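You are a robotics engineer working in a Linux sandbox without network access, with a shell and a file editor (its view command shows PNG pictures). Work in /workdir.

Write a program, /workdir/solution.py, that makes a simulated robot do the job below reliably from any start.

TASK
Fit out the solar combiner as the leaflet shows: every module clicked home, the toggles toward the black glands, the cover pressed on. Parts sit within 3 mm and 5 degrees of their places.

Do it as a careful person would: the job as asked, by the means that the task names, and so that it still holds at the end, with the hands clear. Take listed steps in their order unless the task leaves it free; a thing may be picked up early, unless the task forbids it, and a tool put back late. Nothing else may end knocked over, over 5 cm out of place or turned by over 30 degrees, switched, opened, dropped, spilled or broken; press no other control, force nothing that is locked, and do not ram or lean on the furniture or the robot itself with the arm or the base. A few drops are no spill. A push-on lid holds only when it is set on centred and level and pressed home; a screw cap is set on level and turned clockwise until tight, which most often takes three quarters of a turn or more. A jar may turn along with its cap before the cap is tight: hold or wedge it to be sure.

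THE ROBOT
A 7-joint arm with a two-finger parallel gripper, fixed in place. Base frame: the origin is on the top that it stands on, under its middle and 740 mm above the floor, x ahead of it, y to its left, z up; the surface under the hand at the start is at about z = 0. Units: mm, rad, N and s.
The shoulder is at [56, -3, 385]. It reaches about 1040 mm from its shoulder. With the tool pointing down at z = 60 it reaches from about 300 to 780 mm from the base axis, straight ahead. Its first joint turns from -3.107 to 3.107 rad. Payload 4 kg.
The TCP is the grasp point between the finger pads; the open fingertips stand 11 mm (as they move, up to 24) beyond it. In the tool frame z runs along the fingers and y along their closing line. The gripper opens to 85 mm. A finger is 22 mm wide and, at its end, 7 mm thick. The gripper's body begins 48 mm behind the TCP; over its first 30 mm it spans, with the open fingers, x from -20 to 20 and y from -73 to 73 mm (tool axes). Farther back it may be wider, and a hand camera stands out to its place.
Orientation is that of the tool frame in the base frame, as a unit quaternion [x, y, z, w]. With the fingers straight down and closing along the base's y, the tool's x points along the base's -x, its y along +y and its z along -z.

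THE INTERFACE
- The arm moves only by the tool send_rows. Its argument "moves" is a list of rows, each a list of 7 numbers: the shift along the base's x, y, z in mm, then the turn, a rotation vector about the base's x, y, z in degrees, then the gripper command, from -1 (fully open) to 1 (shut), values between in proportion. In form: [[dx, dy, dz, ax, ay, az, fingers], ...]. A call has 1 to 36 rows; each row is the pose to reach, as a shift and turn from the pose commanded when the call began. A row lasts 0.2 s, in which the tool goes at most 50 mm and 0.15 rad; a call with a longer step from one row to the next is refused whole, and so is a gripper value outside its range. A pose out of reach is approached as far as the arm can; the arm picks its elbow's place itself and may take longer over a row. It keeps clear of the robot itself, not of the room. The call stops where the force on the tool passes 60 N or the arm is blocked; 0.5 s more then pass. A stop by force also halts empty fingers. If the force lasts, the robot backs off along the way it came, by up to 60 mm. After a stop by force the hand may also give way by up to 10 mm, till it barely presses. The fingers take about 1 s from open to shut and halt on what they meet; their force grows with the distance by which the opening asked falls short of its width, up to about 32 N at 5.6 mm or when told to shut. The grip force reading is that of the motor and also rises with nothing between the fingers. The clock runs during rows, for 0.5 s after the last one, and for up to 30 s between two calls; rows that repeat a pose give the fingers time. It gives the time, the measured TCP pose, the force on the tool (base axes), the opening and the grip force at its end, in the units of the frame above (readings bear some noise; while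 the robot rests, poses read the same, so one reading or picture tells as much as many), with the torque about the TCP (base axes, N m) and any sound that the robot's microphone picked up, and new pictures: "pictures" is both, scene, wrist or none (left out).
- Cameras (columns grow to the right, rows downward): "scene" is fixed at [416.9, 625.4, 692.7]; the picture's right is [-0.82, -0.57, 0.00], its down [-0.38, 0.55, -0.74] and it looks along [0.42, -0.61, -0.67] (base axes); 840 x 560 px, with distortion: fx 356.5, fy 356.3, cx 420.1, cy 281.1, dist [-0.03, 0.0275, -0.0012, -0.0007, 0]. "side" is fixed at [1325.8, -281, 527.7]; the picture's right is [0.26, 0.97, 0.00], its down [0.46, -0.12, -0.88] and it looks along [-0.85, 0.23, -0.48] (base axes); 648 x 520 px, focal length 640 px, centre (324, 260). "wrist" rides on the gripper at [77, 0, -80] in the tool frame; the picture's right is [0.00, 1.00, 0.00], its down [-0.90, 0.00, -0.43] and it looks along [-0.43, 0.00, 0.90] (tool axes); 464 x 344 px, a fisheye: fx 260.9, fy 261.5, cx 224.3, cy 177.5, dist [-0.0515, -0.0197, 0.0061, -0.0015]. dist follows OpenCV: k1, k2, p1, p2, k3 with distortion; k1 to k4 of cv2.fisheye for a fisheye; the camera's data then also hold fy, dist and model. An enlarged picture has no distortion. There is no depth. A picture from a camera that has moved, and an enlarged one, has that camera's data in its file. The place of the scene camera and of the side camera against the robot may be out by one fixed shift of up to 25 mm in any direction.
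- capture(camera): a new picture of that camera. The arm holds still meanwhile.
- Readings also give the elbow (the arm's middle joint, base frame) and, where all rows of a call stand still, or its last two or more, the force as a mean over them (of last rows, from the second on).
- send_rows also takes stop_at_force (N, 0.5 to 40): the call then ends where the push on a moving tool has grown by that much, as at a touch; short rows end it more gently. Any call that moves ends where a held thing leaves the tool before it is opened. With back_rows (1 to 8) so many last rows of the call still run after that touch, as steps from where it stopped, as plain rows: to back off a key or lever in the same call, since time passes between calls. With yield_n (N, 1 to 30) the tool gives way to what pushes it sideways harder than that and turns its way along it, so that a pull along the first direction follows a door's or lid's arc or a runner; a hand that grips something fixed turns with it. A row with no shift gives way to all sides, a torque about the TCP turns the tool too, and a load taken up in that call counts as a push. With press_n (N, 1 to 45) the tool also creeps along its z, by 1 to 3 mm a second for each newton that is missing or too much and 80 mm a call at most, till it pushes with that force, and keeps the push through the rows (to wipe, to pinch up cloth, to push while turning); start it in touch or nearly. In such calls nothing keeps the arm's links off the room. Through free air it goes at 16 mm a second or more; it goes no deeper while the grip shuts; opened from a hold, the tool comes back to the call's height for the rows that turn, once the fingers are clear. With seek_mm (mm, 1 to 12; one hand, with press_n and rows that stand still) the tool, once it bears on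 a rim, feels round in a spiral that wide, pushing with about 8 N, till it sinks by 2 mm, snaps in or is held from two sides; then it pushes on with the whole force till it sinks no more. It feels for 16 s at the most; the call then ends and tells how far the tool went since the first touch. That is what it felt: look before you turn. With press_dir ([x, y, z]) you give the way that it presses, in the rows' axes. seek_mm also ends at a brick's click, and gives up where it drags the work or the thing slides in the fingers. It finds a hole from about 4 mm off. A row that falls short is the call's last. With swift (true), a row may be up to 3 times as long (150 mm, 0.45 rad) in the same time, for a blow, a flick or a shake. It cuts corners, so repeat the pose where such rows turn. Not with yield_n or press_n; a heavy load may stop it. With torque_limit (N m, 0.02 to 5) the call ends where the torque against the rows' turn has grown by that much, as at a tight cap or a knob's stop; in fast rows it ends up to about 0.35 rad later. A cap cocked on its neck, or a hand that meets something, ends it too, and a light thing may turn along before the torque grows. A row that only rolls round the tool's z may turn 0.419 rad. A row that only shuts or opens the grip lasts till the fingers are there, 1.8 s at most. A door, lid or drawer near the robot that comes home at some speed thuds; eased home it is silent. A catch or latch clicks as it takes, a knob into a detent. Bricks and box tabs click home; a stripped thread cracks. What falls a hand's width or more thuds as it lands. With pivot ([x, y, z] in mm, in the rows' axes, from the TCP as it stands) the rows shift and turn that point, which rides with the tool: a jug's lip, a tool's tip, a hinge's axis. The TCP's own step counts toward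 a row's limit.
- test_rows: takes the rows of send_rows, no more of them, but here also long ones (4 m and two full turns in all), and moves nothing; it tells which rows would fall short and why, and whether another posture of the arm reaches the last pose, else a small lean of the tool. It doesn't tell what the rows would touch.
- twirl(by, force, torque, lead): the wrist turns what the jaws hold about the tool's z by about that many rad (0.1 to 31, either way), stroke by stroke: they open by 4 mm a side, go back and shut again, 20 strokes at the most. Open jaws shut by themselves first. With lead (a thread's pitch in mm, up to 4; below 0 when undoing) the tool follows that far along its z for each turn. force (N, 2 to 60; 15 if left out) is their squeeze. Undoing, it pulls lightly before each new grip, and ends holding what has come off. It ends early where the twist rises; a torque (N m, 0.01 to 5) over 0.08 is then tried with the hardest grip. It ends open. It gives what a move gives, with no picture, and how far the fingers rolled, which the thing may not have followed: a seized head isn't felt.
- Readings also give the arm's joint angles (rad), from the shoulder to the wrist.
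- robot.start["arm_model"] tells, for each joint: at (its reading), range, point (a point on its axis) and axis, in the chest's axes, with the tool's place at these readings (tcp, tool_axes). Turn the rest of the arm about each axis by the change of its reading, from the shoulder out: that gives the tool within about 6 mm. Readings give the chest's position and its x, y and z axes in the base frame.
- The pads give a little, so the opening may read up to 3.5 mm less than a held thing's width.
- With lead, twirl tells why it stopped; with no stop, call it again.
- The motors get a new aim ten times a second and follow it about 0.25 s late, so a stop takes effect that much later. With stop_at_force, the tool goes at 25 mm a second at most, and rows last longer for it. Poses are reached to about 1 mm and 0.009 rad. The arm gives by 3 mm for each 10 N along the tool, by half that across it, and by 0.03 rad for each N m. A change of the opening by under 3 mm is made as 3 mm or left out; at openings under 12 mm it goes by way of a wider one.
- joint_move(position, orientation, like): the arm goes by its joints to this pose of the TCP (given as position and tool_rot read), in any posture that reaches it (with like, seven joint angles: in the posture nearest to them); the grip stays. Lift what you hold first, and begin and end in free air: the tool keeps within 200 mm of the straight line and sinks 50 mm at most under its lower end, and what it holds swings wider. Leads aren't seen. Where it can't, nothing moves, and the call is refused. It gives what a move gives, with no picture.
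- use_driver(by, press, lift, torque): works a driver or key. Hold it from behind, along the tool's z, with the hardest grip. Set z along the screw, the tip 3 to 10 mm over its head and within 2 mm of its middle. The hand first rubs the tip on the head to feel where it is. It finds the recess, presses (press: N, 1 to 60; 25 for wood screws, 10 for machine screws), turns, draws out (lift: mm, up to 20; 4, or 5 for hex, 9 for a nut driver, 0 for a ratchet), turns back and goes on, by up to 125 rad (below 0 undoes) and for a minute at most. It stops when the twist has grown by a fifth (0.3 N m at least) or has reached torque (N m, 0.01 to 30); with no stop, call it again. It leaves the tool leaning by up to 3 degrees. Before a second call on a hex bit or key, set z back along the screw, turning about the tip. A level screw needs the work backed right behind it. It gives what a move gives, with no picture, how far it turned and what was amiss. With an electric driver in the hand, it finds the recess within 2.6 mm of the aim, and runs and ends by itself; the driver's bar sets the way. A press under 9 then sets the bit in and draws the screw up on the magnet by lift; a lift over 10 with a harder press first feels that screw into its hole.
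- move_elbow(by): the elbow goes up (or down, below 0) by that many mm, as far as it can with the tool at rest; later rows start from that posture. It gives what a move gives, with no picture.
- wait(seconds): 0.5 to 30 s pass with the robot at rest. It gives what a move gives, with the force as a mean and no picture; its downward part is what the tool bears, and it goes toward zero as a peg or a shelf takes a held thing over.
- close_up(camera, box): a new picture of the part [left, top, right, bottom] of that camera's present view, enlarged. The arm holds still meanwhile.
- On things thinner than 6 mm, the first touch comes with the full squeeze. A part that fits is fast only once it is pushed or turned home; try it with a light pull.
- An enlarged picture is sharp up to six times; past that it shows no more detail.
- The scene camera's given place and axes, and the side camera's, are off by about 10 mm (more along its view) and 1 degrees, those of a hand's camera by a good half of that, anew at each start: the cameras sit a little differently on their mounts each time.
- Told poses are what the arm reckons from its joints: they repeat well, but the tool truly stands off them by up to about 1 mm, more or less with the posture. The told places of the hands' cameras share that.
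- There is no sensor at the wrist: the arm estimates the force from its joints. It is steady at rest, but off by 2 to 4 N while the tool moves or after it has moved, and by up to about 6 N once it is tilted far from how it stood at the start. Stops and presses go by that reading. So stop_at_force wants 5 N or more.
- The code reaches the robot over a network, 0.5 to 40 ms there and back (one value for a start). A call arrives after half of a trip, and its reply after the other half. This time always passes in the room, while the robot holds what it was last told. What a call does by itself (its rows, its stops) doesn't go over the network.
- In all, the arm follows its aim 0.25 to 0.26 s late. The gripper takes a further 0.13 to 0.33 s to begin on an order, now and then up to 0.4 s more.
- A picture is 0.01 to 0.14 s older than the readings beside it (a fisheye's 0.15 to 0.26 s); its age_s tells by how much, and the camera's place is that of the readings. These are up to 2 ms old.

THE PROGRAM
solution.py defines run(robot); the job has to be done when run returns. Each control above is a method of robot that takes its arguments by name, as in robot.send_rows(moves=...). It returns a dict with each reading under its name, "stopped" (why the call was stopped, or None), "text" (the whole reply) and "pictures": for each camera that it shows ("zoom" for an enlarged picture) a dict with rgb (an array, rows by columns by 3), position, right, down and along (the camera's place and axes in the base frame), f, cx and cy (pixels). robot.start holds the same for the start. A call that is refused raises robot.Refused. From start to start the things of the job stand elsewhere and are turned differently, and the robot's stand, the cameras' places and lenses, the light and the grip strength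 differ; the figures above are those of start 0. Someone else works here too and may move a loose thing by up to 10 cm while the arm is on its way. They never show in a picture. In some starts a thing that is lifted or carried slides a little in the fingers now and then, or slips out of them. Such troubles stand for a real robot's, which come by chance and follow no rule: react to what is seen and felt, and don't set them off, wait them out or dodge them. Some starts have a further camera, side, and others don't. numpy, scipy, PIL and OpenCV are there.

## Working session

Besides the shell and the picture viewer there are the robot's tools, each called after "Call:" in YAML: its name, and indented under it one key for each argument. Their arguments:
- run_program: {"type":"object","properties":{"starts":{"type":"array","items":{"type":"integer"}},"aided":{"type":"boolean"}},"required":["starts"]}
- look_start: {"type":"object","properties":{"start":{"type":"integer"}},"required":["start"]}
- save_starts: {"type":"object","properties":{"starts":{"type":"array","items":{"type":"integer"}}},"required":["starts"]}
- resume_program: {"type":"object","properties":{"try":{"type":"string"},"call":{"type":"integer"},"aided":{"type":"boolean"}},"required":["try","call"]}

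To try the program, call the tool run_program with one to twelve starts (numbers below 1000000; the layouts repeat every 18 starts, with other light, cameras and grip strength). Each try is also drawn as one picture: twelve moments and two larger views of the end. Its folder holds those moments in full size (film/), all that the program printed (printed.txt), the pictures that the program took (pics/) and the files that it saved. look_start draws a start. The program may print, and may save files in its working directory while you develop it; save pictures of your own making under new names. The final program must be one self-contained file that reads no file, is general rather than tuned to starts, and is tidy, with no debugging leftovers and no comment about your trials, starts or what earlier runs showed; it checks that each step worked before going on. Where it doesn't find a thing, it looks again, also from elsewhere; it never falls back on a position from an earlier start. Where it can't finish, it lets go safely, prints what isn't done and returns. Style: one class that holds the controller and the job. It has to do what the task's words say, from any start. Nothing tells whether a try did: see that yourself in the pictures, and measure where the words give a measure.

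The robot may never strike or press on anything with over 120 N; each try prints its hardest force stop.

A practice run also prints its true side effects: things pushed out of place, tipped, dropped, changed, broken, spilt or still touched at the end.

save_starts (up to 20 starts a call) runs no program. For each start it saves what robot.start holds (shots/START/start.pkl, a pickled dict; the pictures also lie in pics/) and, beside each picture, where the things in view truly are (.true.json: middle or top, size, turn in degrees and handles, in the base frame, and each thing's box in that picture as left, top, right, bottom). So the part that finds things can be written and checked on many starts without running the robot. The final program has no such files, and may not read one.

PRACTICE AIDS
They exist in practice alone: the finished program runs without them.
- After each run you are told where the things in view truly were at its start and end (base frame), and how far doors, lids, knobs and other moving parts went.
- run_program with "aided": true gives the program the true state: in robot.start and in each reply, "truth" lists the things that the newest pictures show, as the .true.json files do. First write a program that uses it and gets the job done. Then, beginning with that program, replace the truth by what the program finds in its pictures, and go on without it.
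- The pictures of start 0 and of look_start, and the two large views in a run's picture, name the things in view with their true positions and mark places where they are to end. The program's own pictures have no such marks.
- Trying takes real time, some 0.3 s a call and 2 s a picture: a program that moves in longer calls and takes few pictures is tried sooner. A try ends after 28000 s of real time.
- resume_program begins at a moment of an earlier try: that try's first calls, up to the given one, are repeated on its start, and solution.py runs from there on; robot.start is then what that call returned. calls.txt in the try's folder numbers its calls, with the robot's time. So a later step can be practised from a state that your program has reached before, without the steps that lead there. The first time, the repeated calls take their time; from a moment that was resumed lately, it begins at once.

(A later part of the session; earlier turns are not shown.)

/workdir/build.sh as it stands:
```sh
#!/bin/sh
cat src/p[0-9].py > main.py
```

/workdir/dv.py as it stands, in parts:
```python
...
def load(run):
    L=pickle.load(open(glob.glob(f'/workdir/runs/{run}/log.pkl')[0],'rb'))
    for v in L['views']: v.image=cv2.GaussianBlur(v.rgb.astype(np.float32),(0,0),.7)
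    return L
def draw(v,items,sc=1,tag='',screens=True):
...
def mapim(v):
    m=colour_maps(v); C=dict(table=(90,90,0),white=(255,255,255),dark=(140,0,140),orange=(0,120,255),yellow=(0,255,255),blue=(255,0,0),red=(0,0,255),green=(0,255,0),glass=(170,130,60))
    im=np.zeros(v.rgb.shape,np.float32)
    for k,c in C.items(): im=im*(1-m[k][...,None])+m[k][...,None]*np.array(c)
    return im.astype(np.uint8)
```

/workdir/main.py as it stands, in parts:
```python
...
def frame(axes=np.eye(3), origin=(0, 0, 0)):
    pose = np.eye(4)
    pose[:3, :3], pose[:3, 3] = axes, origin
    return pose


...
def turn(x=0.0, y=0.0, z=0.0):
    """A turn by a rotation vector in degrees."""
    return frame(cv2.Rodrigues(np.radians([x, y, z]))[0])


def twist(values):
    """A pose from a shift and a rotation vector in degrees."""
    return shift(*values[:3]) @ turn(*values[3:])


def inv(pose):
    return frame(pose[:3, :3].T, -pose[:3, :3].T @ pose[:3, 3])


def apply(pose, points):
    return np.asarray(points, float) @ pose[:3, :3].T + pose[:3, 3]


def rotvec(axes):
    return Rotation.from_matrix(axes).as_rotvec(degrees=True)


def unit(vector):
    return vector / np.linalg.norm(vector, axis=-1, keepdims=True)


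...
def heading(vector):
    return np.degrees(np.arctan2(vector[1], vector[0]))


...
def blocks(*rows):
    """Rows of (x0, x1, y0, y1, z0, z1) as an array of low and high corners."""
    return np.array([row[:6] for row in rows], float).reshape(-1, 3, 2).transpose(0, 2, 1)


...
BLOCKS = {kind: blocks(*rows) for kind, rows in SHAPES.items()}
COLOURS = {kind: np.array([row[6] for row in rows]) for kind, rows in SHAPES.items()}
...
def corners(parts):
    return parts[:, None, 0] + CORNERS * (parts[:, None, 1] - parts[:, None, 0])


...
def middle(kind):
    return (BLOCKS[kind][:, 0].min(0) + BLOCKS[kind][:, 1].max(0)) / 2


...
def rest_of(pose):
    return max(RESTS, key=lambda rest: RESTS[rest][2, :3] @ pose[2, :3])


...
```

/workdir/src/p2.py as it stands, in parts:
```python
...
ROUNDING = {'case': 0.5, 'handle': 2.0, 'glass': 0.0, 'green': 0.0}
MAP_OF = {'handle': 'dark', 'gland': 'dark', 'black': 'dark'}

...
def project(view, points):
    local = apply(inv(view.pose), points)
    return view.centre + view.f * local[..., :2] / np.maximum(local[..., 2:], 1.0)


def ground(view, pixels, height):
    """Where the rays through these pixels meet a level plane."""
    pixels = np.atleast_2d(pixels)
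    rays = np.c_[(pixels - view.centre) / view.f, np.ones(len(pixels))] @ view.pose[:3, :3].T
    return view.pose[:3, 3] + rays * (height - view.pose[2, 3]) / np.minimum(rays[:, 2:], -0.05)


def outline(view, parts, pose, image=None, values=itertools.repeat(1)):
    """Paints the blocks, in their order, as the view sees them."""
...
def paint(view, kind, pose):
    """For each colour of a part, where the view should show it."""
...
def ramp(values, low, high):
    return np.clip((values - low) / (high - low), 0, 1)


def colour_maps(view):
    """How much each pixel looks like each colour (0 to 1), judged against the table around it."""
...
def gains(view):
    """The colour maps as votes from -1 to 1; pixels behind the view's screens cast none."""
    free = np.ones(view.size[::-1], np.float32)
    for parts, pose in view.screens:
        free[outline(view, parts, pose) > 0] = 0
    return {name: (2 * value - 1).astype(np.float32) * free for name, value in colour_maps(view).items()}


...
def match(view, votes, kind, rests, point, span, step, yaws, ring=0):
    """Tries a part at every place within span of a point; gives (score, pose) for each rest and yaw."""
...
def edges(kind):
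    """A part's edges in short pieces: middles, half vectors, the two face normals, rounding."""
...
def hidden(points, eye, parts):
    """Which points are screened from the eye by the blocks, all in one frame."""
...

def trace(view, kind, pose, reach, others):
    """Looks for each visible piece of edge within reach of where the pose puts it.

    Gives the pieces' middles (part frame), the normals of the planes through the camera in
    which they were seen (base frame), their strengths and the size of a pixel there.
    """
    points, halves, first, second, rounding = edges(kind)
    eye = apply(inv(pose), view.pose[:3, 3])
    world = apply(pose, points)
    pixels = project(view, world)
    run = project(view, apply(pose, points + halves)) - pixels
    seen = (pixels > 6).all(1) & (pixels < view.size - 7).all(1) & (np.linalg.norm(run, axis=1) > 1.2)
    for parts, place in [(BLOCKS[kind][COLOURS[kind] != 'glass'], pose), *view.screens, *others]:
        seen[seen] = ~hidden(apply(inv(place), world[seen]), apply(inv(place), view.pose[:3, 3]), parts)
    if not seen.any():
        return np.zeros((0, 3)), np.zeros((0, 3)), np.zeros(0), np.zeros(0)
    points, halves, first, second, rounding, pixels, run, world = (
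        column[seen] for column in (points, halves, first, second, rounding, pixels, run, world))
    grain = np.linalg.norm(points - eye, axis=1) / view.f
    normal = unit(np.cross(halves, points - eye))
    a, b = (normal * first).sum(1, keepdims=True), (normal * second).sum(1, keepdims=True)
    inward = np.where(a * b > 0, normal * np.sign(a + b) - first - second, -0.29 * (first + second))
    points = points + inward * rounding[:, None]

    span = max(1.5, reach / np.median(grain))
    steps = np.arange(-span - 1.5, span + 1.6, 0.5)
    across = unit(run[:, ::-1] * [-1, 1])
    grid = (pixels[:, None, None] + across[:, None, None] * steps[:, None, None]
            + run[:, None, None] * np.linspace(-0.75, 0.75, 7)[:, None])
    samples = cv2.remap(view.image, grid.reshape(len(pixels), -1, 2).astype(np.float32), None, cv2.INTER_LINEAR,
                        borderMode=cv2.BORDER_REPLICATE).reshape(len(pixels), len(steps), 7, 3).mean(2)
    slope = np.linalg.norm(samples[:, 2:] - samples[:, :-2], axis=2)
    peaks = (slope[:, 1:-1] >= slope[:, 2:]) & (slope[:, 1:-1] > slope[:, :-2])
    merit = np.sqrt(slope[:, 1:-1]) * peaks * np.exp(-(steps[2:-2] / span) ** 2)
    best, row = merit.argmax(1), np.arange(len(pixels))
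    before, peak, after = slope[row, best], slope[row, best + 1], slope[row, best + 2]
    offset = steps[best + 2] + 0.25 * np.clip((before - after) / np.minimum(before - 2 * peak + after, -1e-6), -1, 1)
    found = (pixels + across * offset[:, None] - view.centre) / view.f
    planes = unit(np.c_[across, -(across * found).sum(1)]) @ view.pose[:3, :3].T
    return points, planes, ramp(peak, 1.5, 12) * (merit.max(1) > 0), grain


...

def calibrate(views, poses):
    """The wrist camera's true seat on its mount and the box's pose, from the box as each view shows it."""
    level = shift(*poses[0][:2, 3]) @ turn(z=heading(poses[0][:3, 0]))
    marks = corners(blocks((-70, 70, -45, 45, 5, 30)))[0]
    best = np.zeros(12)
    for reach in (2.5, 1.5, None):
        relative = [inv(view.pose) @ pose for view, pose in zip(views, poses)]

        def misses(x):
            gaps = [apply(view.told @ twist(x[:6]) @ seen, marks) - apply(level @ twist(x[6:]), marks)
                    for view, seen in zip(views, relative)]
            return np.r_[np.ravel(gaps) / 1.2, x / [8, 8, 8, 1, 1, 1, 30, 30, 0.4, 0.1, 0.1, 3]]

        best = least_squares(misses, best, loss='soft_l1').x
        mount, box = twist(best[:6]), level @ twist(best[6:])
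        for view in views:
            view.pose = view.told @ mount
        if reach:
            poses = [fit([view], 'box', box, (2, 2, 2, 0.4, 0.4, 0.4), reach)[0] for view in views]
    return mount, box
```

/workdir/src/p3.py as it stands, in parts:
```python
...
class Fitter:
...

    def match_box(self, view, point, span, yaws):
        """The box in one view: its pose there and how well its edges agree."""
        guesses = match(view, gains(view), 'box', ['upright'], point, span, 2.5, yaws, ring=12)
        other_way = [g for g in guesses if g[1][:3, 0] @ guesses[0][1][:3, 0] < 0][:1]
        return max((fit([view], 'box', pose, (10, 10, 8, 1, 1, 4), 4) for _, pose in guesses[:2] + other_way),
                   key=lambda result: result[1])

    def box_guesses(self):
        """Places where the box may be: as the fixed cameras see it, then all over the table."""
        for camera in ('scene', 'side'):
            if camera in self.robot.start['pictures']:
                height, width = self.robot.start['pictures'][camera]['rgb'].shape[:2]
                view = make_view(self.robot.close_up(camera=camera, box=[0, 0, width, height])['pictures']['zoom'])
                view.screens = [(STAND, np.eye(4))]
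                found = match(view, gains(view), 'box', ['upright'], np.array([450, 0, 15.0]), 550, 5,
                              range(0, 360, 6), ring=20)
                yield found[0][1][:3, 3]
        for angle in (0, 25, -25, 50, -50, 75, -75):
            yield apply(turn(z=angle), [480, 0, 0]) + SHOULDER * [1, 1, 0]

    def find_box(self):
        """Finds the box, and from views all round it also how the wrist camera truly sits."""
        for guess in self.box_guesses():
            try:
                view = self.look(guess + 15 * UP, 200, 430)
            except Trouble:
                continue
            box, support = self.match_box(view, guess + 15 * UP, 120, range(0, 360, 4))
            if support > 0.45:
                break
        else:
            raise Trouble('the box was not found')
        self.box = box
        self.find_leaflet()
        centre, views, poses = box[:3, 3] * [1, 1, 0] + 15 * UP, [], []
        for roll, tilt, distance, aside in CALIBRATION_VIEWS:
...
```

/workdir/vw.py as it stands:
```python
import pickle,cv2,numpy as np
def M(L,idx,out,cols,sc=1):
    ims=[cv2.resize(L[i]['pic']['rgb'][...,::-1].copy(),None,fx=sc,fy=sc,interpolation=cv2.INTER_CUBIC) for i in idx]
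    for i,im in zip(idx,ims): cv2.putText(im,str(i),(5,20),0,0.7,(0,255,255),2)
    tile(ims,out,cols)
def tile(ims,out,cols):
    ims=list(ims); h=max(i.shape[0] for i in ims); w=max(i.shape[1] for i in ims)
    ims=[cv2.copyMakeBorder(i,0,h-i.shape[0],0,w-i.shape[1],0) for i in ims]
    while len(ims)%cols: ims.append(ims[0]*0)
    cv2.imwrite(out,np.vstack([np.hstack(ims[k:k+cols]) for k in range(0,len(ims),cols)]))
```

View /workdir/v/a.png

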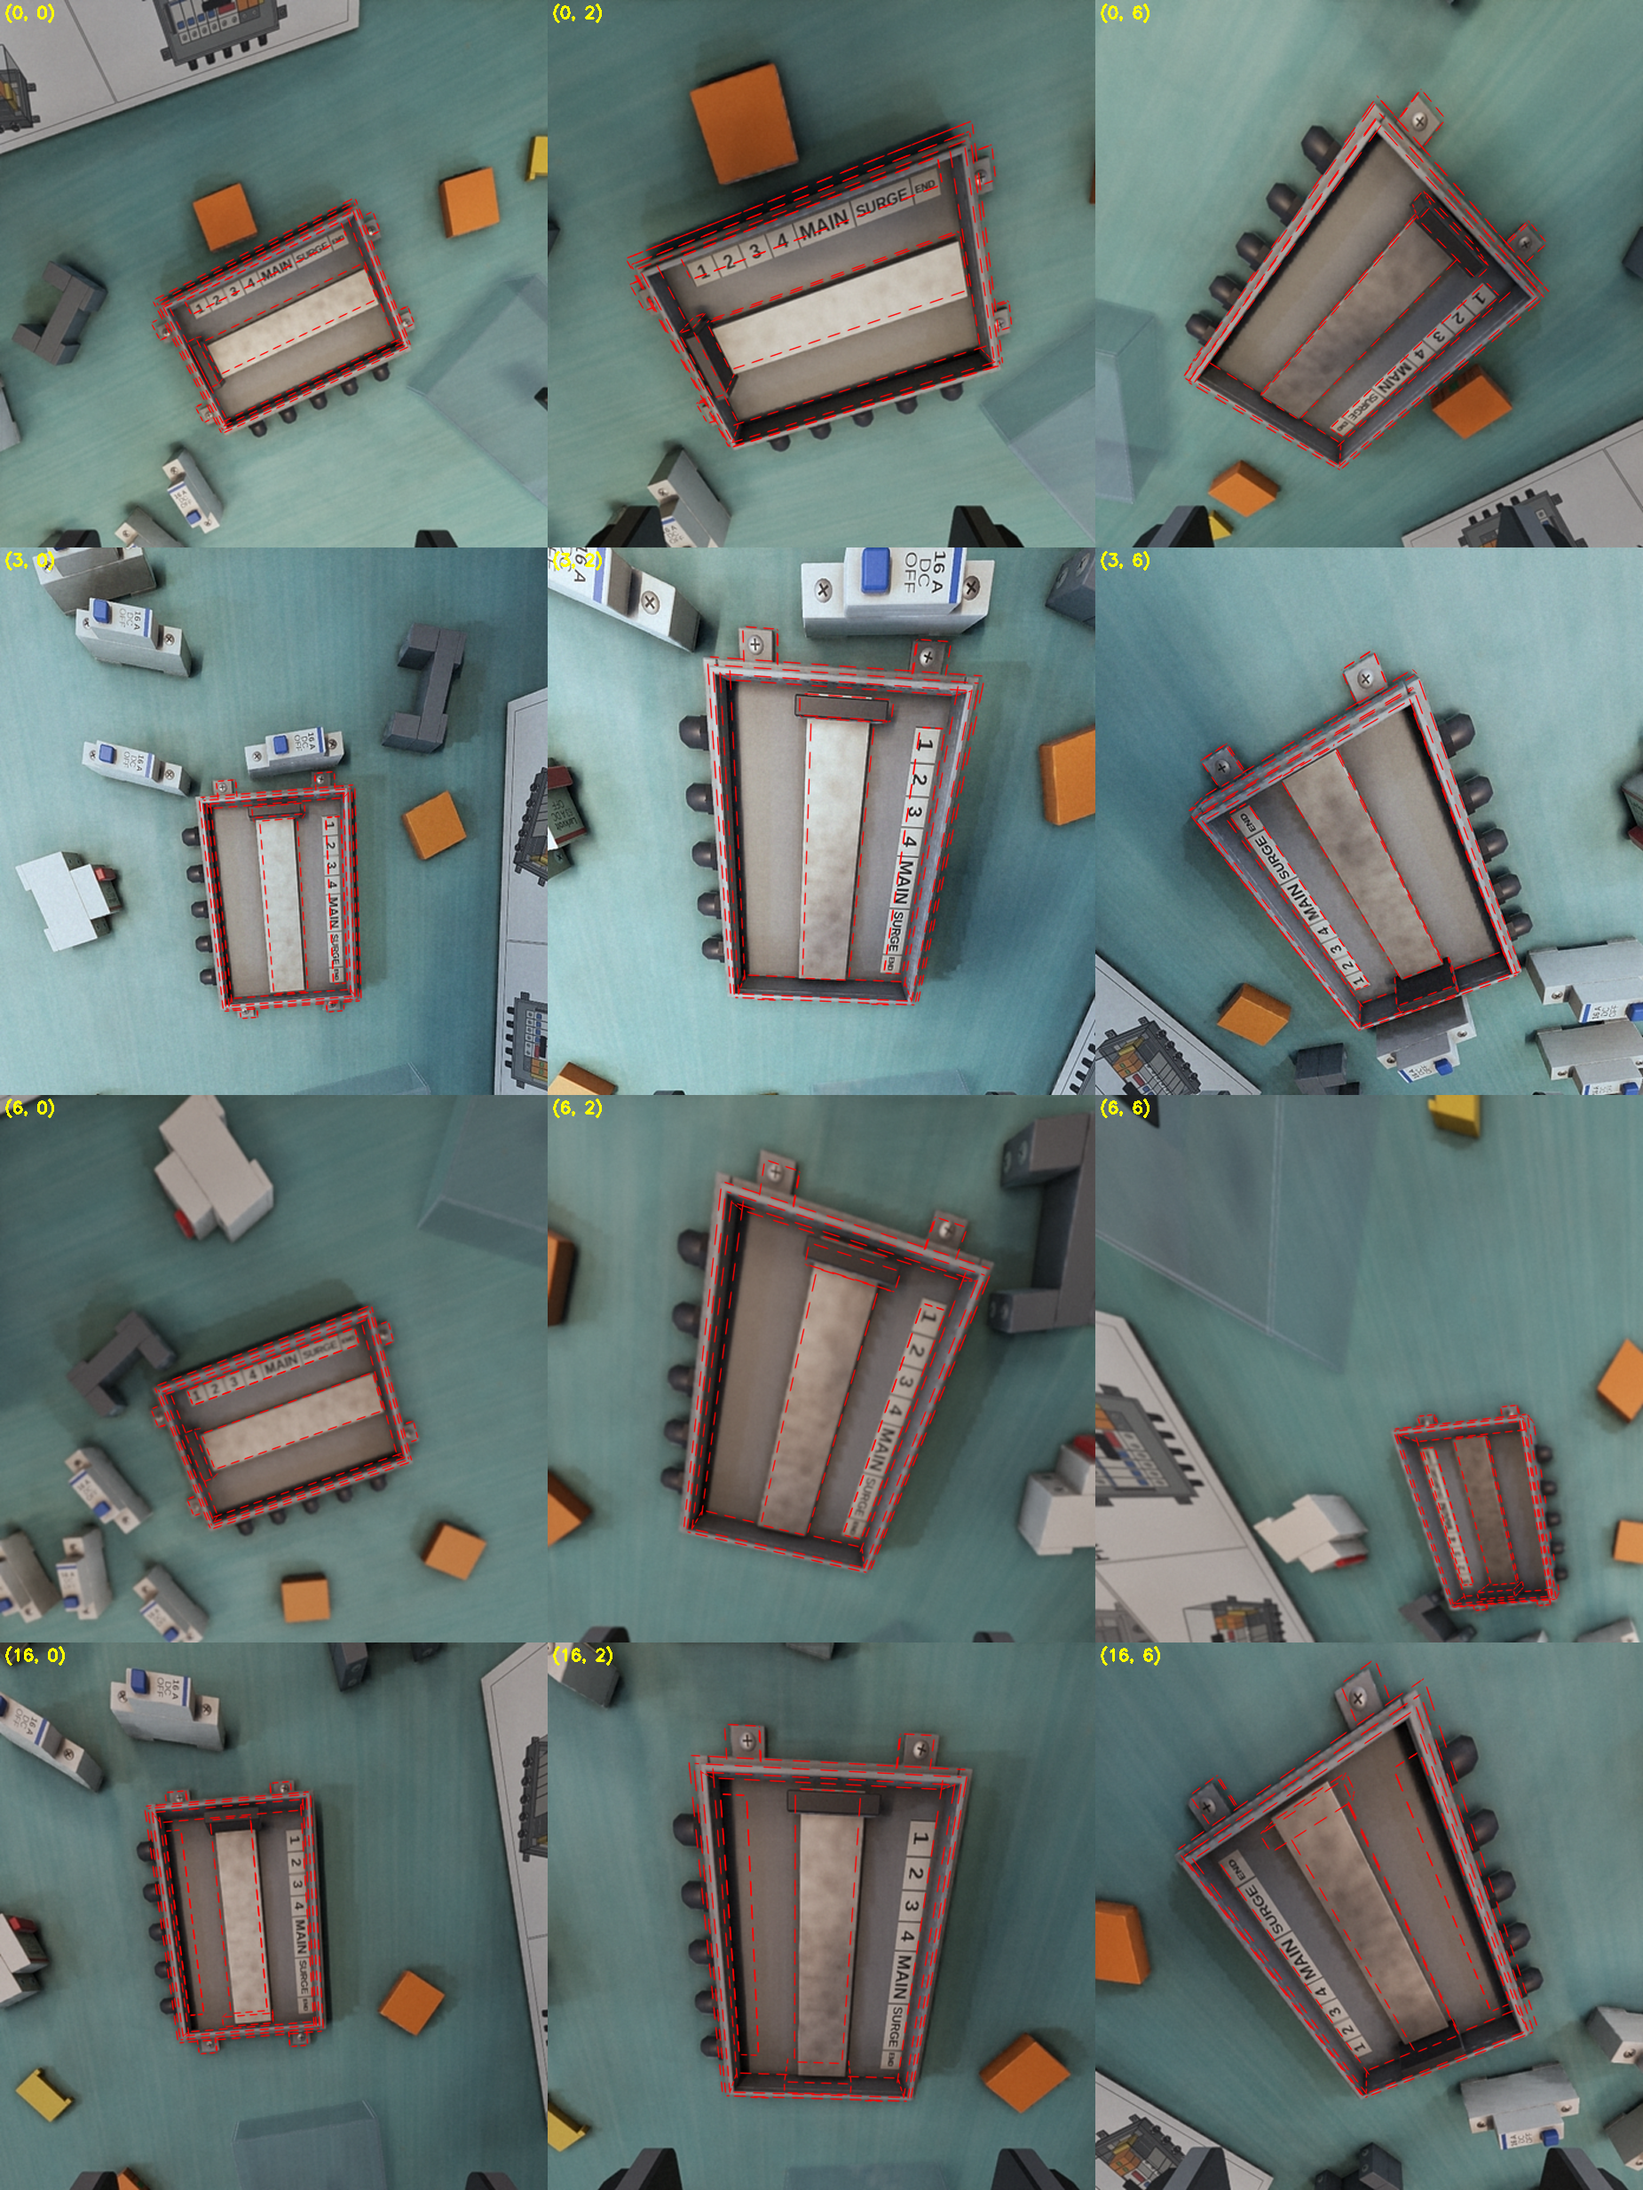

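```bash
cd /workdir && python3 - <<'E'
s=open('src/p2.py').read()
a=s.index("def trace("); b=s.index("def calibrate(")
s=s[:a]+'''def trace(view, kind, pose, reach, others):
    """For each visible piece of edge, the picture's contrast across it, out to reach on both sides."""
    points, halves, first, second, rounding = edges(kind)
    eye = apply(inv(pose), view.pose[:3, 3])
    world = apply(pose, points)
    pixels = project(view, world)
    run = project(view, apply(pose, points + halves)) - pixels
    seen = (pixels > 6).all(1) & (pixels < view.size - 7).all(1) & (np.linalg.norm(run, axis=1) > 1.2)
    for parts, place in [(BLOCKS[kind][COLOURS[kind] != 'glass'], pose), *view.screens, *others]:
        seen[seen] = ~hidden(apply(inv(place), world[seen]), apply(inv(place), view.pose[:3, 3]), parts)
    if seen.sum() < 8:
        return None
    points, halves, first, second, rounding, run = (
        column[seen] for column in (points, halves, first, second, rounding, run))
    normal = unit(np.cross(halves, points - eye))
    a, b = (normal * first).sum(1, keepdims=True), (normal * second).sum(1, keepdims=True)
    inward = np.where(a * b > 0, normal * np.sign(a + b) - first - second, -0.29 * (first + second))
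    points = points + inward * rounding[:, None]
    pixels, across = project(view, apply(pose, points)), unit(run[:, ::-1] * [-1, 1])
    grain = apply(inv(view.pose) @ pose, points)[:, 2] / view.f
    count = int(2 * max(1.5, reach / np.median(grain))) + 2
    grid = (pixels[:, None, None] + across[:, None, None] * np.arange(-count - 1, count + 2)[:, None, None] / 2
            + run[:, None, None] * np.linspace(-0.75, 0.75, 7)[:, None])
    samples = cv2.remap(view.image, grid.reshape(len(pixels), -1, 2).astype(np.float32), None, cv2.INTER_LINEAR,
                        borderMode=cv2.BORDER_REPLICATE).reshape(len(pixels), -1, 7, 3).mean(2)
    return SimpleNamespace(points=points, pixels=pixels, across=across, grain=grain, steps=np.arange(-count, count + 1) / 2,
                           contrast=np.linalg.norm(samples[:, 2:] - samples[:, :-2], axis=2))


def sweep(view, kind, pose, spread, others, axes):
    """Tries a grid of poses within the spread; gives the one with most contrast on its edges, and the grid's step."""
    pivot = frame(axes, apply(pose, middle(kind)))
    lever = np.linalg.norm(edges(kind)[0] - middle(kind), axis=1).max()
    seen = trace(view, kind, pose, 1.5 * (np.linalg.norm(spread[:3]) + lever * np.radians(max(spread[3:]))), others)
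    if seen is None:
        return pose, 1.0
    moves = [pivot @ twist(unit_step) @ inv(pivot) @ pose for unit_step in np.eye(6)]
    slopes = np.array([((project(view, apply(moved, seen.points)) - seen.pixels) * seen.across).sum(1) for moved in moves])
    extent = 1.3 * np.array(spread) * np.sqrt((slopes ** 2).mean(1))
    step = 1.0
    while np.prod(2 * (extent // step) + 1) > 8000:
        step *= 1.15
    grid = np.stack(np.meshgrid(*[np.arange(-n, n + 1) * 1.3 * s * step / max(e, 1e-9)
                                  for n, s, e in zip(extent // step, spread, extent)]), axis=-1).reshape(-1, 6)
    profile = np.sqrt(np.minimum(seen.contrast, 25))
    profile = cv2.GaussianBlur(cv2.dilate(profile, np.ones((1, int(1.5 * step) | 1))), (0, 0), step, sigmaY=0.01)
    index = np.clip(np.rint(2 * grid @ slopes).astype(int) + len(seen.steps) // 2, 0, len(seen.steps) - 1)
    score = profile[np.arange(len(profile)), index].mean(1) - 0.02 * ((grid / spread) ** 2).sum(1)
    return pivot @ twist(grid[score.argmax()]) @ inv(pivot) @ pose, step * np.median(seen.grain)


def fit(view, kind, expected, spread, others=(), axes=np.eye(3)):
    """The pose at which a part's edges lie on those in the view, and how well they do (0 to 1).

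    Spread is how far that may well be from the expected pose, along and about the axes (mm, degrees).
    """
    scale = np.r_[1, 1, 1, [np.pi / 180] * 3]
    firmness = 1 / (np.array(spread) * scale) ** 2
    pose, step = sweep(view, kind, expected, spread, others, axes)
    for reach in (2.0 * step + 0.5, 1.2 * step + 0.4, 0.8, 0.6):
        seen = trace(view, kind, pose, reach, others)
        if seen is None:
            return pose, 0.0
        contrast, steps = seen.contrast, seen.steps[1:-1]
        peaks = (contrast[:, 1:-1] >= contrast[:, 2:]) & (contrast[:, 1:-1] > contrast[:, :-2])
        best = (np.sqrt(contrast[:, 1:-1]) * peaks * np.exp(-(steps / steps[-1]) ** 2)).argmax(1)
        before, peak, after = (contrast[np.arange(len(best)), best + k] for k in range(3))
        offset = steps[best] + 0.25 * np.clip((before - after) / np.minimum(before - 2 * peak + after, -1e-6), -1, 1)
        found = (seen.pixels + seen.across * offset[:, None] - view.centre) / view.f
        planes = unit(np.c_[seen.across, -(seen.across * found).sum(1)]) @ view.pose[:3, :3].T
        strength = ramp(peak, 1.0, 10) * peaks.any(1)
        noise = 0.12 + 0.4 * seen.grain
        for _ in range(3):
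            world, pivot = apply(pose, seen.points), apply(pose, middle(kind))
            miss = ((world - view.pose[:3, 3]) * planes).sum(1)
            weight = strength / (1 + (miss / np.maximum(noise, reach / 3)) ** 2) / (3 * noise) ** 2
            slopes = np.c_[planes @ axes, np.cross(world - pivot, planes) @ axes]
            drift = np.r_[(pivot - apply(expected, middle(kind))) @ axes,
                          rotvec(pose[:3, :3] @ expected[:3, :3].T) @ axes] * scale
            change = -np.linalg.solve(slopes.T * weight @ slopes + np.diag(firmness),
                                      slopes.T @ (weight * miss) + firmness * drift)
            pose = frame(axes, pivot) @ twist(change / scale) @ inv(frame(axes, pivot)) @ pose
    return pose, float(np.mean(np.exp(-0.5 * (miss / (1.5 * noise)) ** 2) * np.sqrt(strength)))


def box_in(view, point, span, yaws):
    """The box's pose in one view, and how well its edges agree."""
    _, guess = match(view, gains(view), 'box', ['upright'], point, span, 2.5, yaws, ring=12)[0]
    pose, _ = fit(view, 'box', guess, (6, 6, 9, 0.6, 0.6, 2))
    return fit(view, 'box', pose, (2, 2, 4, 1, 1, 1))


'''+s[b:]
s=s.replace("for reach in (2.5, 1.5, None):","for spread in (2.5, 1.5, None):").replace("""        if reach:
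            poses = [fit([view], 'box', box, (2, 2, 2, 0.4, 0.4, 0.4), reach)[0] for view in views]""","""        if spread:
            poses = [fit(view, 'box', box, (spread, spread, spread, 0.4, 0.4, 0.4))[0] for view in views]""")
open('src/p2.py','w').write(s)
s=open('src/p3.py').read()
a=s.index("    def match_box("); b=s.index("    def box_guesses(")
s=s[:a]+s[b:]
s=s.replace("self.match_box(","box_in(")
open('src/p3.py','w').write(s)
E
./build.sh; cat > t2.py <<'E'
from dv import *
for s in (0,3,6,7,9,10,13,16,22,23,24,19):
    L=load(f'012_start{s}'); t=time.time()
    for v in L['views']: v.pose=v.told
    v=L['views'][0]; c=L['box'][:3,3]*[1,1,0]+[10,10,15]
    f=match(v,gains(v),'box',['upright'],c,120,2.5,range(0,360,4),ring=12); o=[a for a,P in f if P[:3,0]@f[0][1][:3,0]<0][0]
    b,q=box_in(v,c,120,range(0,360,4)); V=L['views'][2:L['n']]
    R=[box_in(v,b[:3,3]*[1,1,0]+[0,0,15],35,heading(b[:3,0])+np.arange(-3,3.1,1)) for v in V]
    m,b=calibrate(V,[r[0] for r in R])
    F=[fit(v,'box',b,(2,2,2,.4,.4,.4)) for v in V]
    A=np.array([np.r_[(inv(b)@p)[:3,3],rotvec((inv(b)@p)[:3,:3]),s] for p,s in F])
    print(s,round(f[0][0]-o),round(q,2),np.array([r[1] for r in R]),'\n   ',m[:3,3],rotvec(m[:3,:3]),b[:3,3],round(heading(b[:3,0]),2),abs(A).max(0)[:6],round(A[:,6].min(),2),round(time.time()-t,1))
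    for v in L['views']: v.pose=v.told@m; v.image=v.maps=None
    L['mount'],L['box']=m,b; pickle.dump(L,open(f'runs/012_start{s}/log.pkl','wb'))
E
python3 t2.py
```

```text
0 4774 0.82 [0.86 0.84 0.84 0.77 0.85 0.9  0.85 0.89 0.88] 
    [ 5.1   1.98 -8.82] [0.53 0.06 0.07] [512.45 -24.77  -0.17] 134.96 [0.7  0.7  0.56 0.09 0.08 0.05] 0.77 3.5
3 7536 0.9 [0.85 0.88 0.86 0.88 0.86 0.76 0.88 0.86 0.89] 
    [-5.74 -8.85 -5.94] [ 0.2   1.03 -0.45] [469.94 124.43  -0.29] 44.96 [0.28 0.37 0.41 0.08 0.08 0.03] 0.76 3.5
6 7037 0.74 [0.81 0.78 0.74 0.83 0.59 0.75 0.76 0.83] 
    [ 5.76 -3.06  9.88] [-0.22 -0.16 -0.98] [195.81 470.31  -0.21] 90.07 [0.25 0.44 0.26 0.08 0.14 0.08] 0.64 3.4
7 4430 0.91 [0.89 0.89 0.89 0.78 0.89 0.91 0.84 0.9  0.87] 
    [1.87 1.38 2.74] [ 0.42  0.23 -0.24] [584.37 -96.53  -0.89] 134.9 [0.31 0.57 0.77 0.12 0.1  0.07] 0.78 3.6
9 9039 0.89 [0.88 0.89 0.89 0.75 0.87 0.87 0.82 0.92 0.87] 
    [0.98 1.29 8.49] [ 0.4   0.23 -0.5 ] [479.71 244.61  -0.02] 179.96 [0.35 0.45 0.25 0.07 0.08 0.06] 0.75 4.3
10 5842 0.89 [0.88 0.89 0.82 0.84 0.87 0.78 0.87 0.9  0.89] 
    [-9.61 -5.02 -0.59] [-0.34 -0.23 -0.42] [469.58 194.19   0.04] 45.0 [0.3  0.61 0.43 0.1  0.16 0.06] 0.77 4.6
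13 6880 0.81 [0.83 0.82 0.83 0.76 0.83 0.89 0.84 0.87 0.86] 
    [ 2.48 -0.88 -4.2 ] [-0.1  -0.13 -0.29] [513.61 -24.67   0.2 ] 135.01 [0.49 0.18 0.49 0.1  0.1  0.06] 0.76 4.3
16 5490 0.87 [0.88 0.91 0.82 0.87 0.87 0.75 0.86 0.89 0.88] 
    [-3.52  3.06  2.6 ] [ 0.14  0.26 -0.03] [471.08 123.68  -0.83] 44.91 [0.68 0.35 0.57 0.07 0.11 0.05] 0.74 4.2
22 6292 0.83 [0.87 0.87 0.84 0.71 0.86 0.88 0.78 0.89 0.85] 
    [-3.32 -2.7   5.44] [ 0.04 -0.16  0.09] [ 512.26 -164.88    0.12] 135.05 [0.57 0.53 0.53 0.16 0.17 0.08] 0.71 3.7
23 4712 0.84 [0.87 0.91 0.85 0.73 0.85 0.79 0.83 0.91 0.9 ] 
    [-8.26  8.53  5.28] [ 0.24 -0.12  0.09] [ 477.59 -201.16   -0.59] 134.97 [0.95 0.66 0.7  0.08 0.12 0.03] 0.73 3.6
24 1917 0.81 [0.84 0.81 0.77 0.85 0.89 0.88] 
    [-9.86 -1.92 -0.72] [ 0.41 -0.6   0.07] [195.6  470.89   0.1 ] 90.02 [0.26 0.24 0.32 0.09 0.08 0.04] 0.77 2.7
19 7324 0.86 [0.88 0.92 0.88 0.74 0.89 0.87 0.84 0.91 0.85] 
    [-8.03  2.79 -4.84] [ 0.15 -0.27  0.27] [479.55 144.46   0.17] 179.93 [0.51 0.41 0.42 0.13 0.11 0.05] 0.74 3.8
```

```bash
cd /workdir && cat >> src/p2.py <<'E'

def solid(part):
    """A part as a screen: its opaque blocks and its pose."""
    return BLOCKS[part.kind][COLOURS[part.kind] != 'glass'], part.pose


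def in_sight(view, kind, pose, others):
    """The share of a part's telling points that are in the picture and not behind something."""
    points = apply(pose, corners(BLOCKS[kind][COLOURS[kind] != 'glass']).reshape(-1, 3))
    pixels = project(view, points)
    seen = (pixels > 2).all(1) & (pixels < view.size - 3).all(1)
    for parts, place in [*view.screens, *others]:
        seen &= ~hidden(apply(inv(place), points), apply(inv(place), view.pose[:3, 3]), parts)
    return seen.mean()


def examine(view, kind, pose, spread, others):
    """Fits a part near a pose and rates it by its edges and colours; its merit is 0 if it is not there."""
    pose, merit = fit(view, kind, pose, spread, others)
    covered = np.zeros(view.size[::-1], np.uint8)
    for parts, place in [*view.screens, *others]:
        outline(view, parts, place, covered)
    grain = np.linalg.norm(apply(pose, middle(kind)) - view.pose[:3, 3]) / view.f
    marked = False
    for colour, mask in paint(view, kind, pose).items():
        votes = colour_maps(view)[MAP_OF.get(colour, colour)][mask & (covered == 0)]
        if colour in ('blue', 'red', 'green'):
            if len(votes) > max(16, 20 / grain ** 2):
                marked = votes.mean() > 0.25
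                merit *= 1.15 if marked else 0
        elif colour != 'glass':
            merit *= ramp(votes.mean(), 0.3, 0.75) if len(votes) else 0
    return SimpleNamespace(kind=kind, pose=pose, merit=merit, marked=marked)


def seeds(view, votes, colour, taken):
    """Pixels well inside the patches of a colour that nothing accounts for yet, the largest first."""
    free = ((votes[colour] > 0.2) & (taken == 0)).astype(np.uint8)
    free = cv2.morphologyEx(free, cv2.MORPH_CLOSE, np.ones((3, 3))) * (taken == 0)
    depth = cv2.distanceTransform(cv2.copyMakeBorder(free, 1, 1, 1, 1, cv2.BORDER_CONSTANT), cv2.DIST_L2, 3)
    _, radius, _, pixel = cv2.minMaxLoc(depth[1:-1, 1:-1])
    grain = (ground(view, pixel, 20)[0] - view.pose[:3, 3]) @ view.pose[:3, 2] / view.f
    return (pixel, grain) if radius * grain > 3.5 else (None, None)


def scan(view, known, standing, table):
    """The loose parts as they are now: known ones checked against the view, and new ones found in it."""
    parts = []
    for k, part in enumerate(known):
        others = standing + [solid(other) for other in parts + known[k + 1:]]
        if in_sight(view, part.kind, part.pose, others) < 0.85:
            parts.append(part)
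            continue
        seen = examine(view, part.kind, part.pose, (3, 3, 0.4, 0.15, 0.15, 4), others)
        if seen.merit > GOOD_MATCH:
            part.pose, part.merit, part.marked = seen.pose, seen.merit, part.marked or seen.marked
            parts.append(part)
    votes = gains(view)
    taken = 1 - outline(view, *table)
    for blocks_and_pose in view.screens + standing:
        outline(view, *blocks_and_pose, taken)
    for colour, kinds in KINDS_BY_COLOUR.items():
        tried = np.zeros_like(taken)
        for _ in range(8):
            others = standing + [solid(part) for part in parts]
            covered = np.zeros_like(taken)
            for blocks_and_pose in others:
                outline(view, *blocks_and_pose, covered)
            pixel, grain = seeds(view, votes, colour, cv2.dilate(taken | tried | covered, np.ones((3, 3))))
            if pixel is None:
                break
            free = {name: value * (covered == 0) for name, value in votes.items()}
            best = None
            for kind, rests in kinds.items():
                point = ground(view, pixel, 70 if kind == 'cover' else 25)[0]
                guesses = match(view, free, kind, rests, point, 20 if kind == 'cover' else 40, 2.0, range(0, 360, 12))
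                for _, pose in guesses[:5]:
                    if in_sight(view, kind, pose, others) >= 0.7:
                        seen = examine(view, kind, pose, (3, 3, 0.4, 0.15, 0.15, 7), others)
                        best = seen if best is None or seen.merit > best.merit else best
            if best is not None and best.merit > GOOD_MATCH:
                parts.append(best)
            else:
                cv2.circle(tried, pixel, int(30 / grain), 1, -1)
    return parts

E
python3 - <<'E'
s=open('/workdir/src/p2.py').read()
s=s.replace("MAP_OF = {","""GOOD_MATCH = 0.3
KINDS_BY_COLOUR = {
    'orange': {'cartridge': ('upright', 'left', 'front', 'over')},
    'yellow': {'end stop': ('upright', 'left', 'front', 'over')},
    'dark': {'surge base': ('upright', 'left', 'front', 'over'), 'cover': ('upright',)},
    'white': {kind: ('upright', 'left', 'right', 'front', 'back') for kind in ('breaker', 'isolator')},
}
MAP_OF = {""")
open('/workdir/src/p2.py','w').write(s)
E
./build.sh; cat > t3.py <<'E'
from dv import *
import sys
NAME={'string breaker':'breaker','main isolator':'isolator','surge base':'surge base','surge cartridge':'cartridge','end stop':'end stop','clear cover':'cover'}
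def truth(L):
    D={}
    for T in L['truth']:
        for t in T or []:
            if t['name'] in NAME: D[(NAME[t['name']],*t['centre'][:2])]=t
    return D
def table_of(L):
    P=[]
    for v in L['views']:
        m=cv2.erode((colour_maps(v)['table']>.8).astype(np.uint8),np.ones((9,9)))[::8,::8]
        P.append(apply(inv(L['box']),ground(v,np.argwhere(m)[:,::-1]*8,0)))
    return P
if __name__=='__main__':
  ims=[]
  for s in map(int,sys.argv[1:]):
    L=load(f'012_start{s}'); D=truth(L); t=time.time(); good=[];bad=[];missed=[]
    for i,v in enumerate(L['views']):
        if i<L['n'] and i!=0: continue
        standing=[(BLOCKS['box'],L['box'])]
        if s not in(16,22,23,24,19): standing.append((blocks(*[(x,x+44,-5,5,z,z+40) for x in range(-220,220,44) for z in range(-5,320,40)]),L['leaflet']@turn(x=-33)))
        P=scan(v,[],standing,(blocks(*[(x,x+100,y,y+100,-1,0) for x in range(-500,500,100) for y in range(-300,300,100)]),L['box'])); hit=set()
        for p in P:
            c=apply(p.pose,middle(p.kind)); k=min(D,key=lambda k:np.linalg.norm(c-D[k]['centre'])+100*(k[0]!=p.kind)); e=np.linalg.norm(c-D[k]['centre'])+100*(k[0]!=p.kind)
            if e<3: good.append(p.merit); hit.add(k)
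            else: bad.append((i,p.kind,rest_of(p.pose),round(p.merit,2),round(e)))
        for k in D:
            u=project(v,np.array(D[k]['centre'])); 
            if k not in hit and (u>60).all() and (u<[404,370]).all(): missed.append((i,k[0]))
        if any(b[0]==i for b in bad+missed): ims+=[draw(v,[(p.kind,p.pose) for p in P],tag=(s,i)),mapim(v)]
    print(s,len(good),np.percentile(good,[0,10,50]),'BAD',bad,'MISS',missed,round(time.time()-t))
  if ims: tile(ims[:16],'v/a.png',4)
E
python3 t3.py 0 3 6 7 9 10 13
```

```text
0 30 [0.31 0.71 0.91] BAD [(0, 'surge base', 'upright', np.float32(0.43), 5), (0, 'surge base', 'over', np.float32(0.38), 146), (12, 'surge base', 'upright', np.float32(0.43), 4), (12, 'surge base', 'upright', np.float32(0.43), 7), (13, 'surge base', 'over', np.float32(0.59), 7), (13, 'surge base', 'front', np.float32(0.33), 138), (13, 'isolator', 'front', np.float32(0.45), 125), (14, 'surge base', 'front', np.float32(0.42), 166), (16, 'surge base', 'front', np.float32(0.37), 155), (18, 'breaker', 'back', np.float32(0.33), 143)] MISS [(12, 'surge base'), (13, 'surge base')] 40
3 28 [0.5  0.7  0.96] BAD [(0, 'surge base', 'left', np.float32(0.55), 122), (0, 'surge base', 'left', np.float32(0.67), 130), (0, 'isolator', 'back', np.float32(0.42), 230), (11, 'cover', 'upright', np.float32(0.31), 131), (12, 'surge base', 'upright', np.float32(0.34), 8), (12, 'surge base', 'front', np.float32(0.34), 36), (12, 'breaker', 'front', np.float32(0.43), 203), (13, 'surge base', 'front', np.float32(0.31), 28), (13, 'surge base', 'upright', np.float32(0.55), 127), (13, 'cover', 'upright', np.float32(0.31), 130), (13, 'breaker', 'upright', np.float32(0.36), 128), (14, 'cover', 'upright', np.float32(0.34), 141), (14, 'surge base', 'over', np.float32(0.55), 135),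 (15, 'cartridge', 'front', np.float32(0.52), 16), (16, 'surge base', 'over', np.float32(0.45), 127), (16, 'breaker', 'upright', np.float32(0.6), 182), (17, 'cartridge', 'front', np.float32(0.47), 123), (17, 'isolator', 'left', np.float32(0.33), 158), (17, 'isolator', 'right', np.float32(0.32), 149)] MISS [(12, 'surge base'), (13, 'surge base'), (15, 'cartridge'), (18, 'cartridge')] 54
6 36 [0.49 0.73 0.84] BAD [(0, 'breaker', 'upright', np.float32(0.4), 234), (11, 'surge base', 'front', np.float32(0.32), 28), (12, 'isolator', 'left', np.float32(0.64), 114), (12, 'isolator', 'front', np.float32(0.44), 164), (13, 'breaker', 'back', np.float32(0.52), 93), (14, 'breaker', 'upright', np.float32(0.43), 4), (15, 'surge base', 'over', np.float32(0.32), 171), (15, 'surge base', 'upright', np.float32(0.36), 90), (16, 'end stop', 'front', np.float32(0.52), 19), (16, 'end stop', 'front', np.float32(0.58), 18), (17, 'cover', 'upright', np.float32(0.55), 4)] MISS [(12, 'surge base'), (16, 'end stop'), (16, 'cover')] 50
7 25 [0.43 0.71 0.94] BAD [(0, 'surge base', 'left', np.float32(0.39), 126), (0, 'surge base', 'over', np.float32(0.39), 323), (0, 'surge base', 'over', np.float32(0.38), 180), (0, 'isolator', 'back', np.float32(0.63), 29), (11, 'isolator', 'left', np.float32(0.67), 5), (12, 'surge base', 'left', np.float32(0.56), 9), (13, 'surge base', 'left', np.float32(0.37), 149), (13, 'breaker', 'front', np.float32(0.49), 137), (13, 'breaker', 'front', np.float32(0.51), 101), (14, 'surge base', 'front', np.float32(0.43), 160), (15, 'cartridge', 'left', np.float32(0.98), 3), (15, 'surge base', 'upright', np.float32(0.39), 117), (15, 'breaker', 'upright', np.float32(0.37), 4), (16, 'cover', 'upright', np.float32(0.4), 3), (16, 'cover', 'upright', np.float32(0.3), 248), (17, 'breaker',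 'upright', np.float32(0.36), 157)] MISS [(15, 'cartridge'), (16, 'cover')] 46
9 24 [0.45 0.6  0.88] BAD [(0, 'cartridge', 'front', np.float32(0.43), 17), (11, 'breaker', 'back', np.float32(0.31), 123), (12, 'breaker', 'left', np.float32(0.5), 29), (16, 'cover', 'upright', np.float32(0.3), 150), (16, 'cover', 'upright', np.float32(0.32), 4), (16, 'breaker', 'right', np.float32(0.5), 33)] MISS [(0, 'end stop'), (11, 'surge base'), (14, 'end stop'), (16, 'cover')] 46
10 33 [0.44 0.6  0.93] BAD [(0, 'surge base', 'front', np.float32(0.43), 176), (0, 'surge base', 'front', np.float32(0.4), 147), (0, 'breaker', 'back', np.float32(0.48), 5), (11, 'surge base', 'upright', np.float32(0.36), 119), (11, 'breaker', 'upright', np.float32(0.57), 7), (12, 'surge base', 'over', np.float32(0.42), 5), (13, 'surge base', 'upright', np.float32(0.48), 6), (13, 'cover', 'upright', np.float32(0.33), 150), (13, 'surge base', 'left', np.float32(0.36), 168), (13, 'cover', 'upright', np.float32(0.35), 144), (13, 'breaker', 'back', np.float32(0.34), 175), (14, 'surge base', 'over', np.float32(0.34), 146), (15, 'cartridge', 'over', np.float32(0.78), 17), (15, 'surge base', 'front', np.float32(0.39), 139), (15, 'surge base', 'over', np.float32(0.42), 197), (16, 'surge base', 'upright', np.float32(0.35), 161), (16, 'surge base', 'front', np.float32(0.59), 132), (16, 'cover', 'upright', np.float32(0.37), 182), (17, 'breaker', 'back', np.float32(0.39), 338)] MISS [(11, 'breaker'), (12, 'surge base'), (13, 'surge base')] 44
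13 31 [0.43 0.52 0.88] BAD [(13, 'surge base', 'over', np.float32(0.35), 149), (14, 'surge base', 'over', np.float32(0.31), 174), (15, 'cover', 'upright', np.float32(0.37), 140), (17, 'end stop', 'front', np.float32(0.31), 19), (17, 'surge base', 'over', np.float32(0.38), 218), (18, 'surge base', 'front', np.float32(0.37), 132)] MISS [(11, 'surge base'), (17, 'end stop')] 48
```

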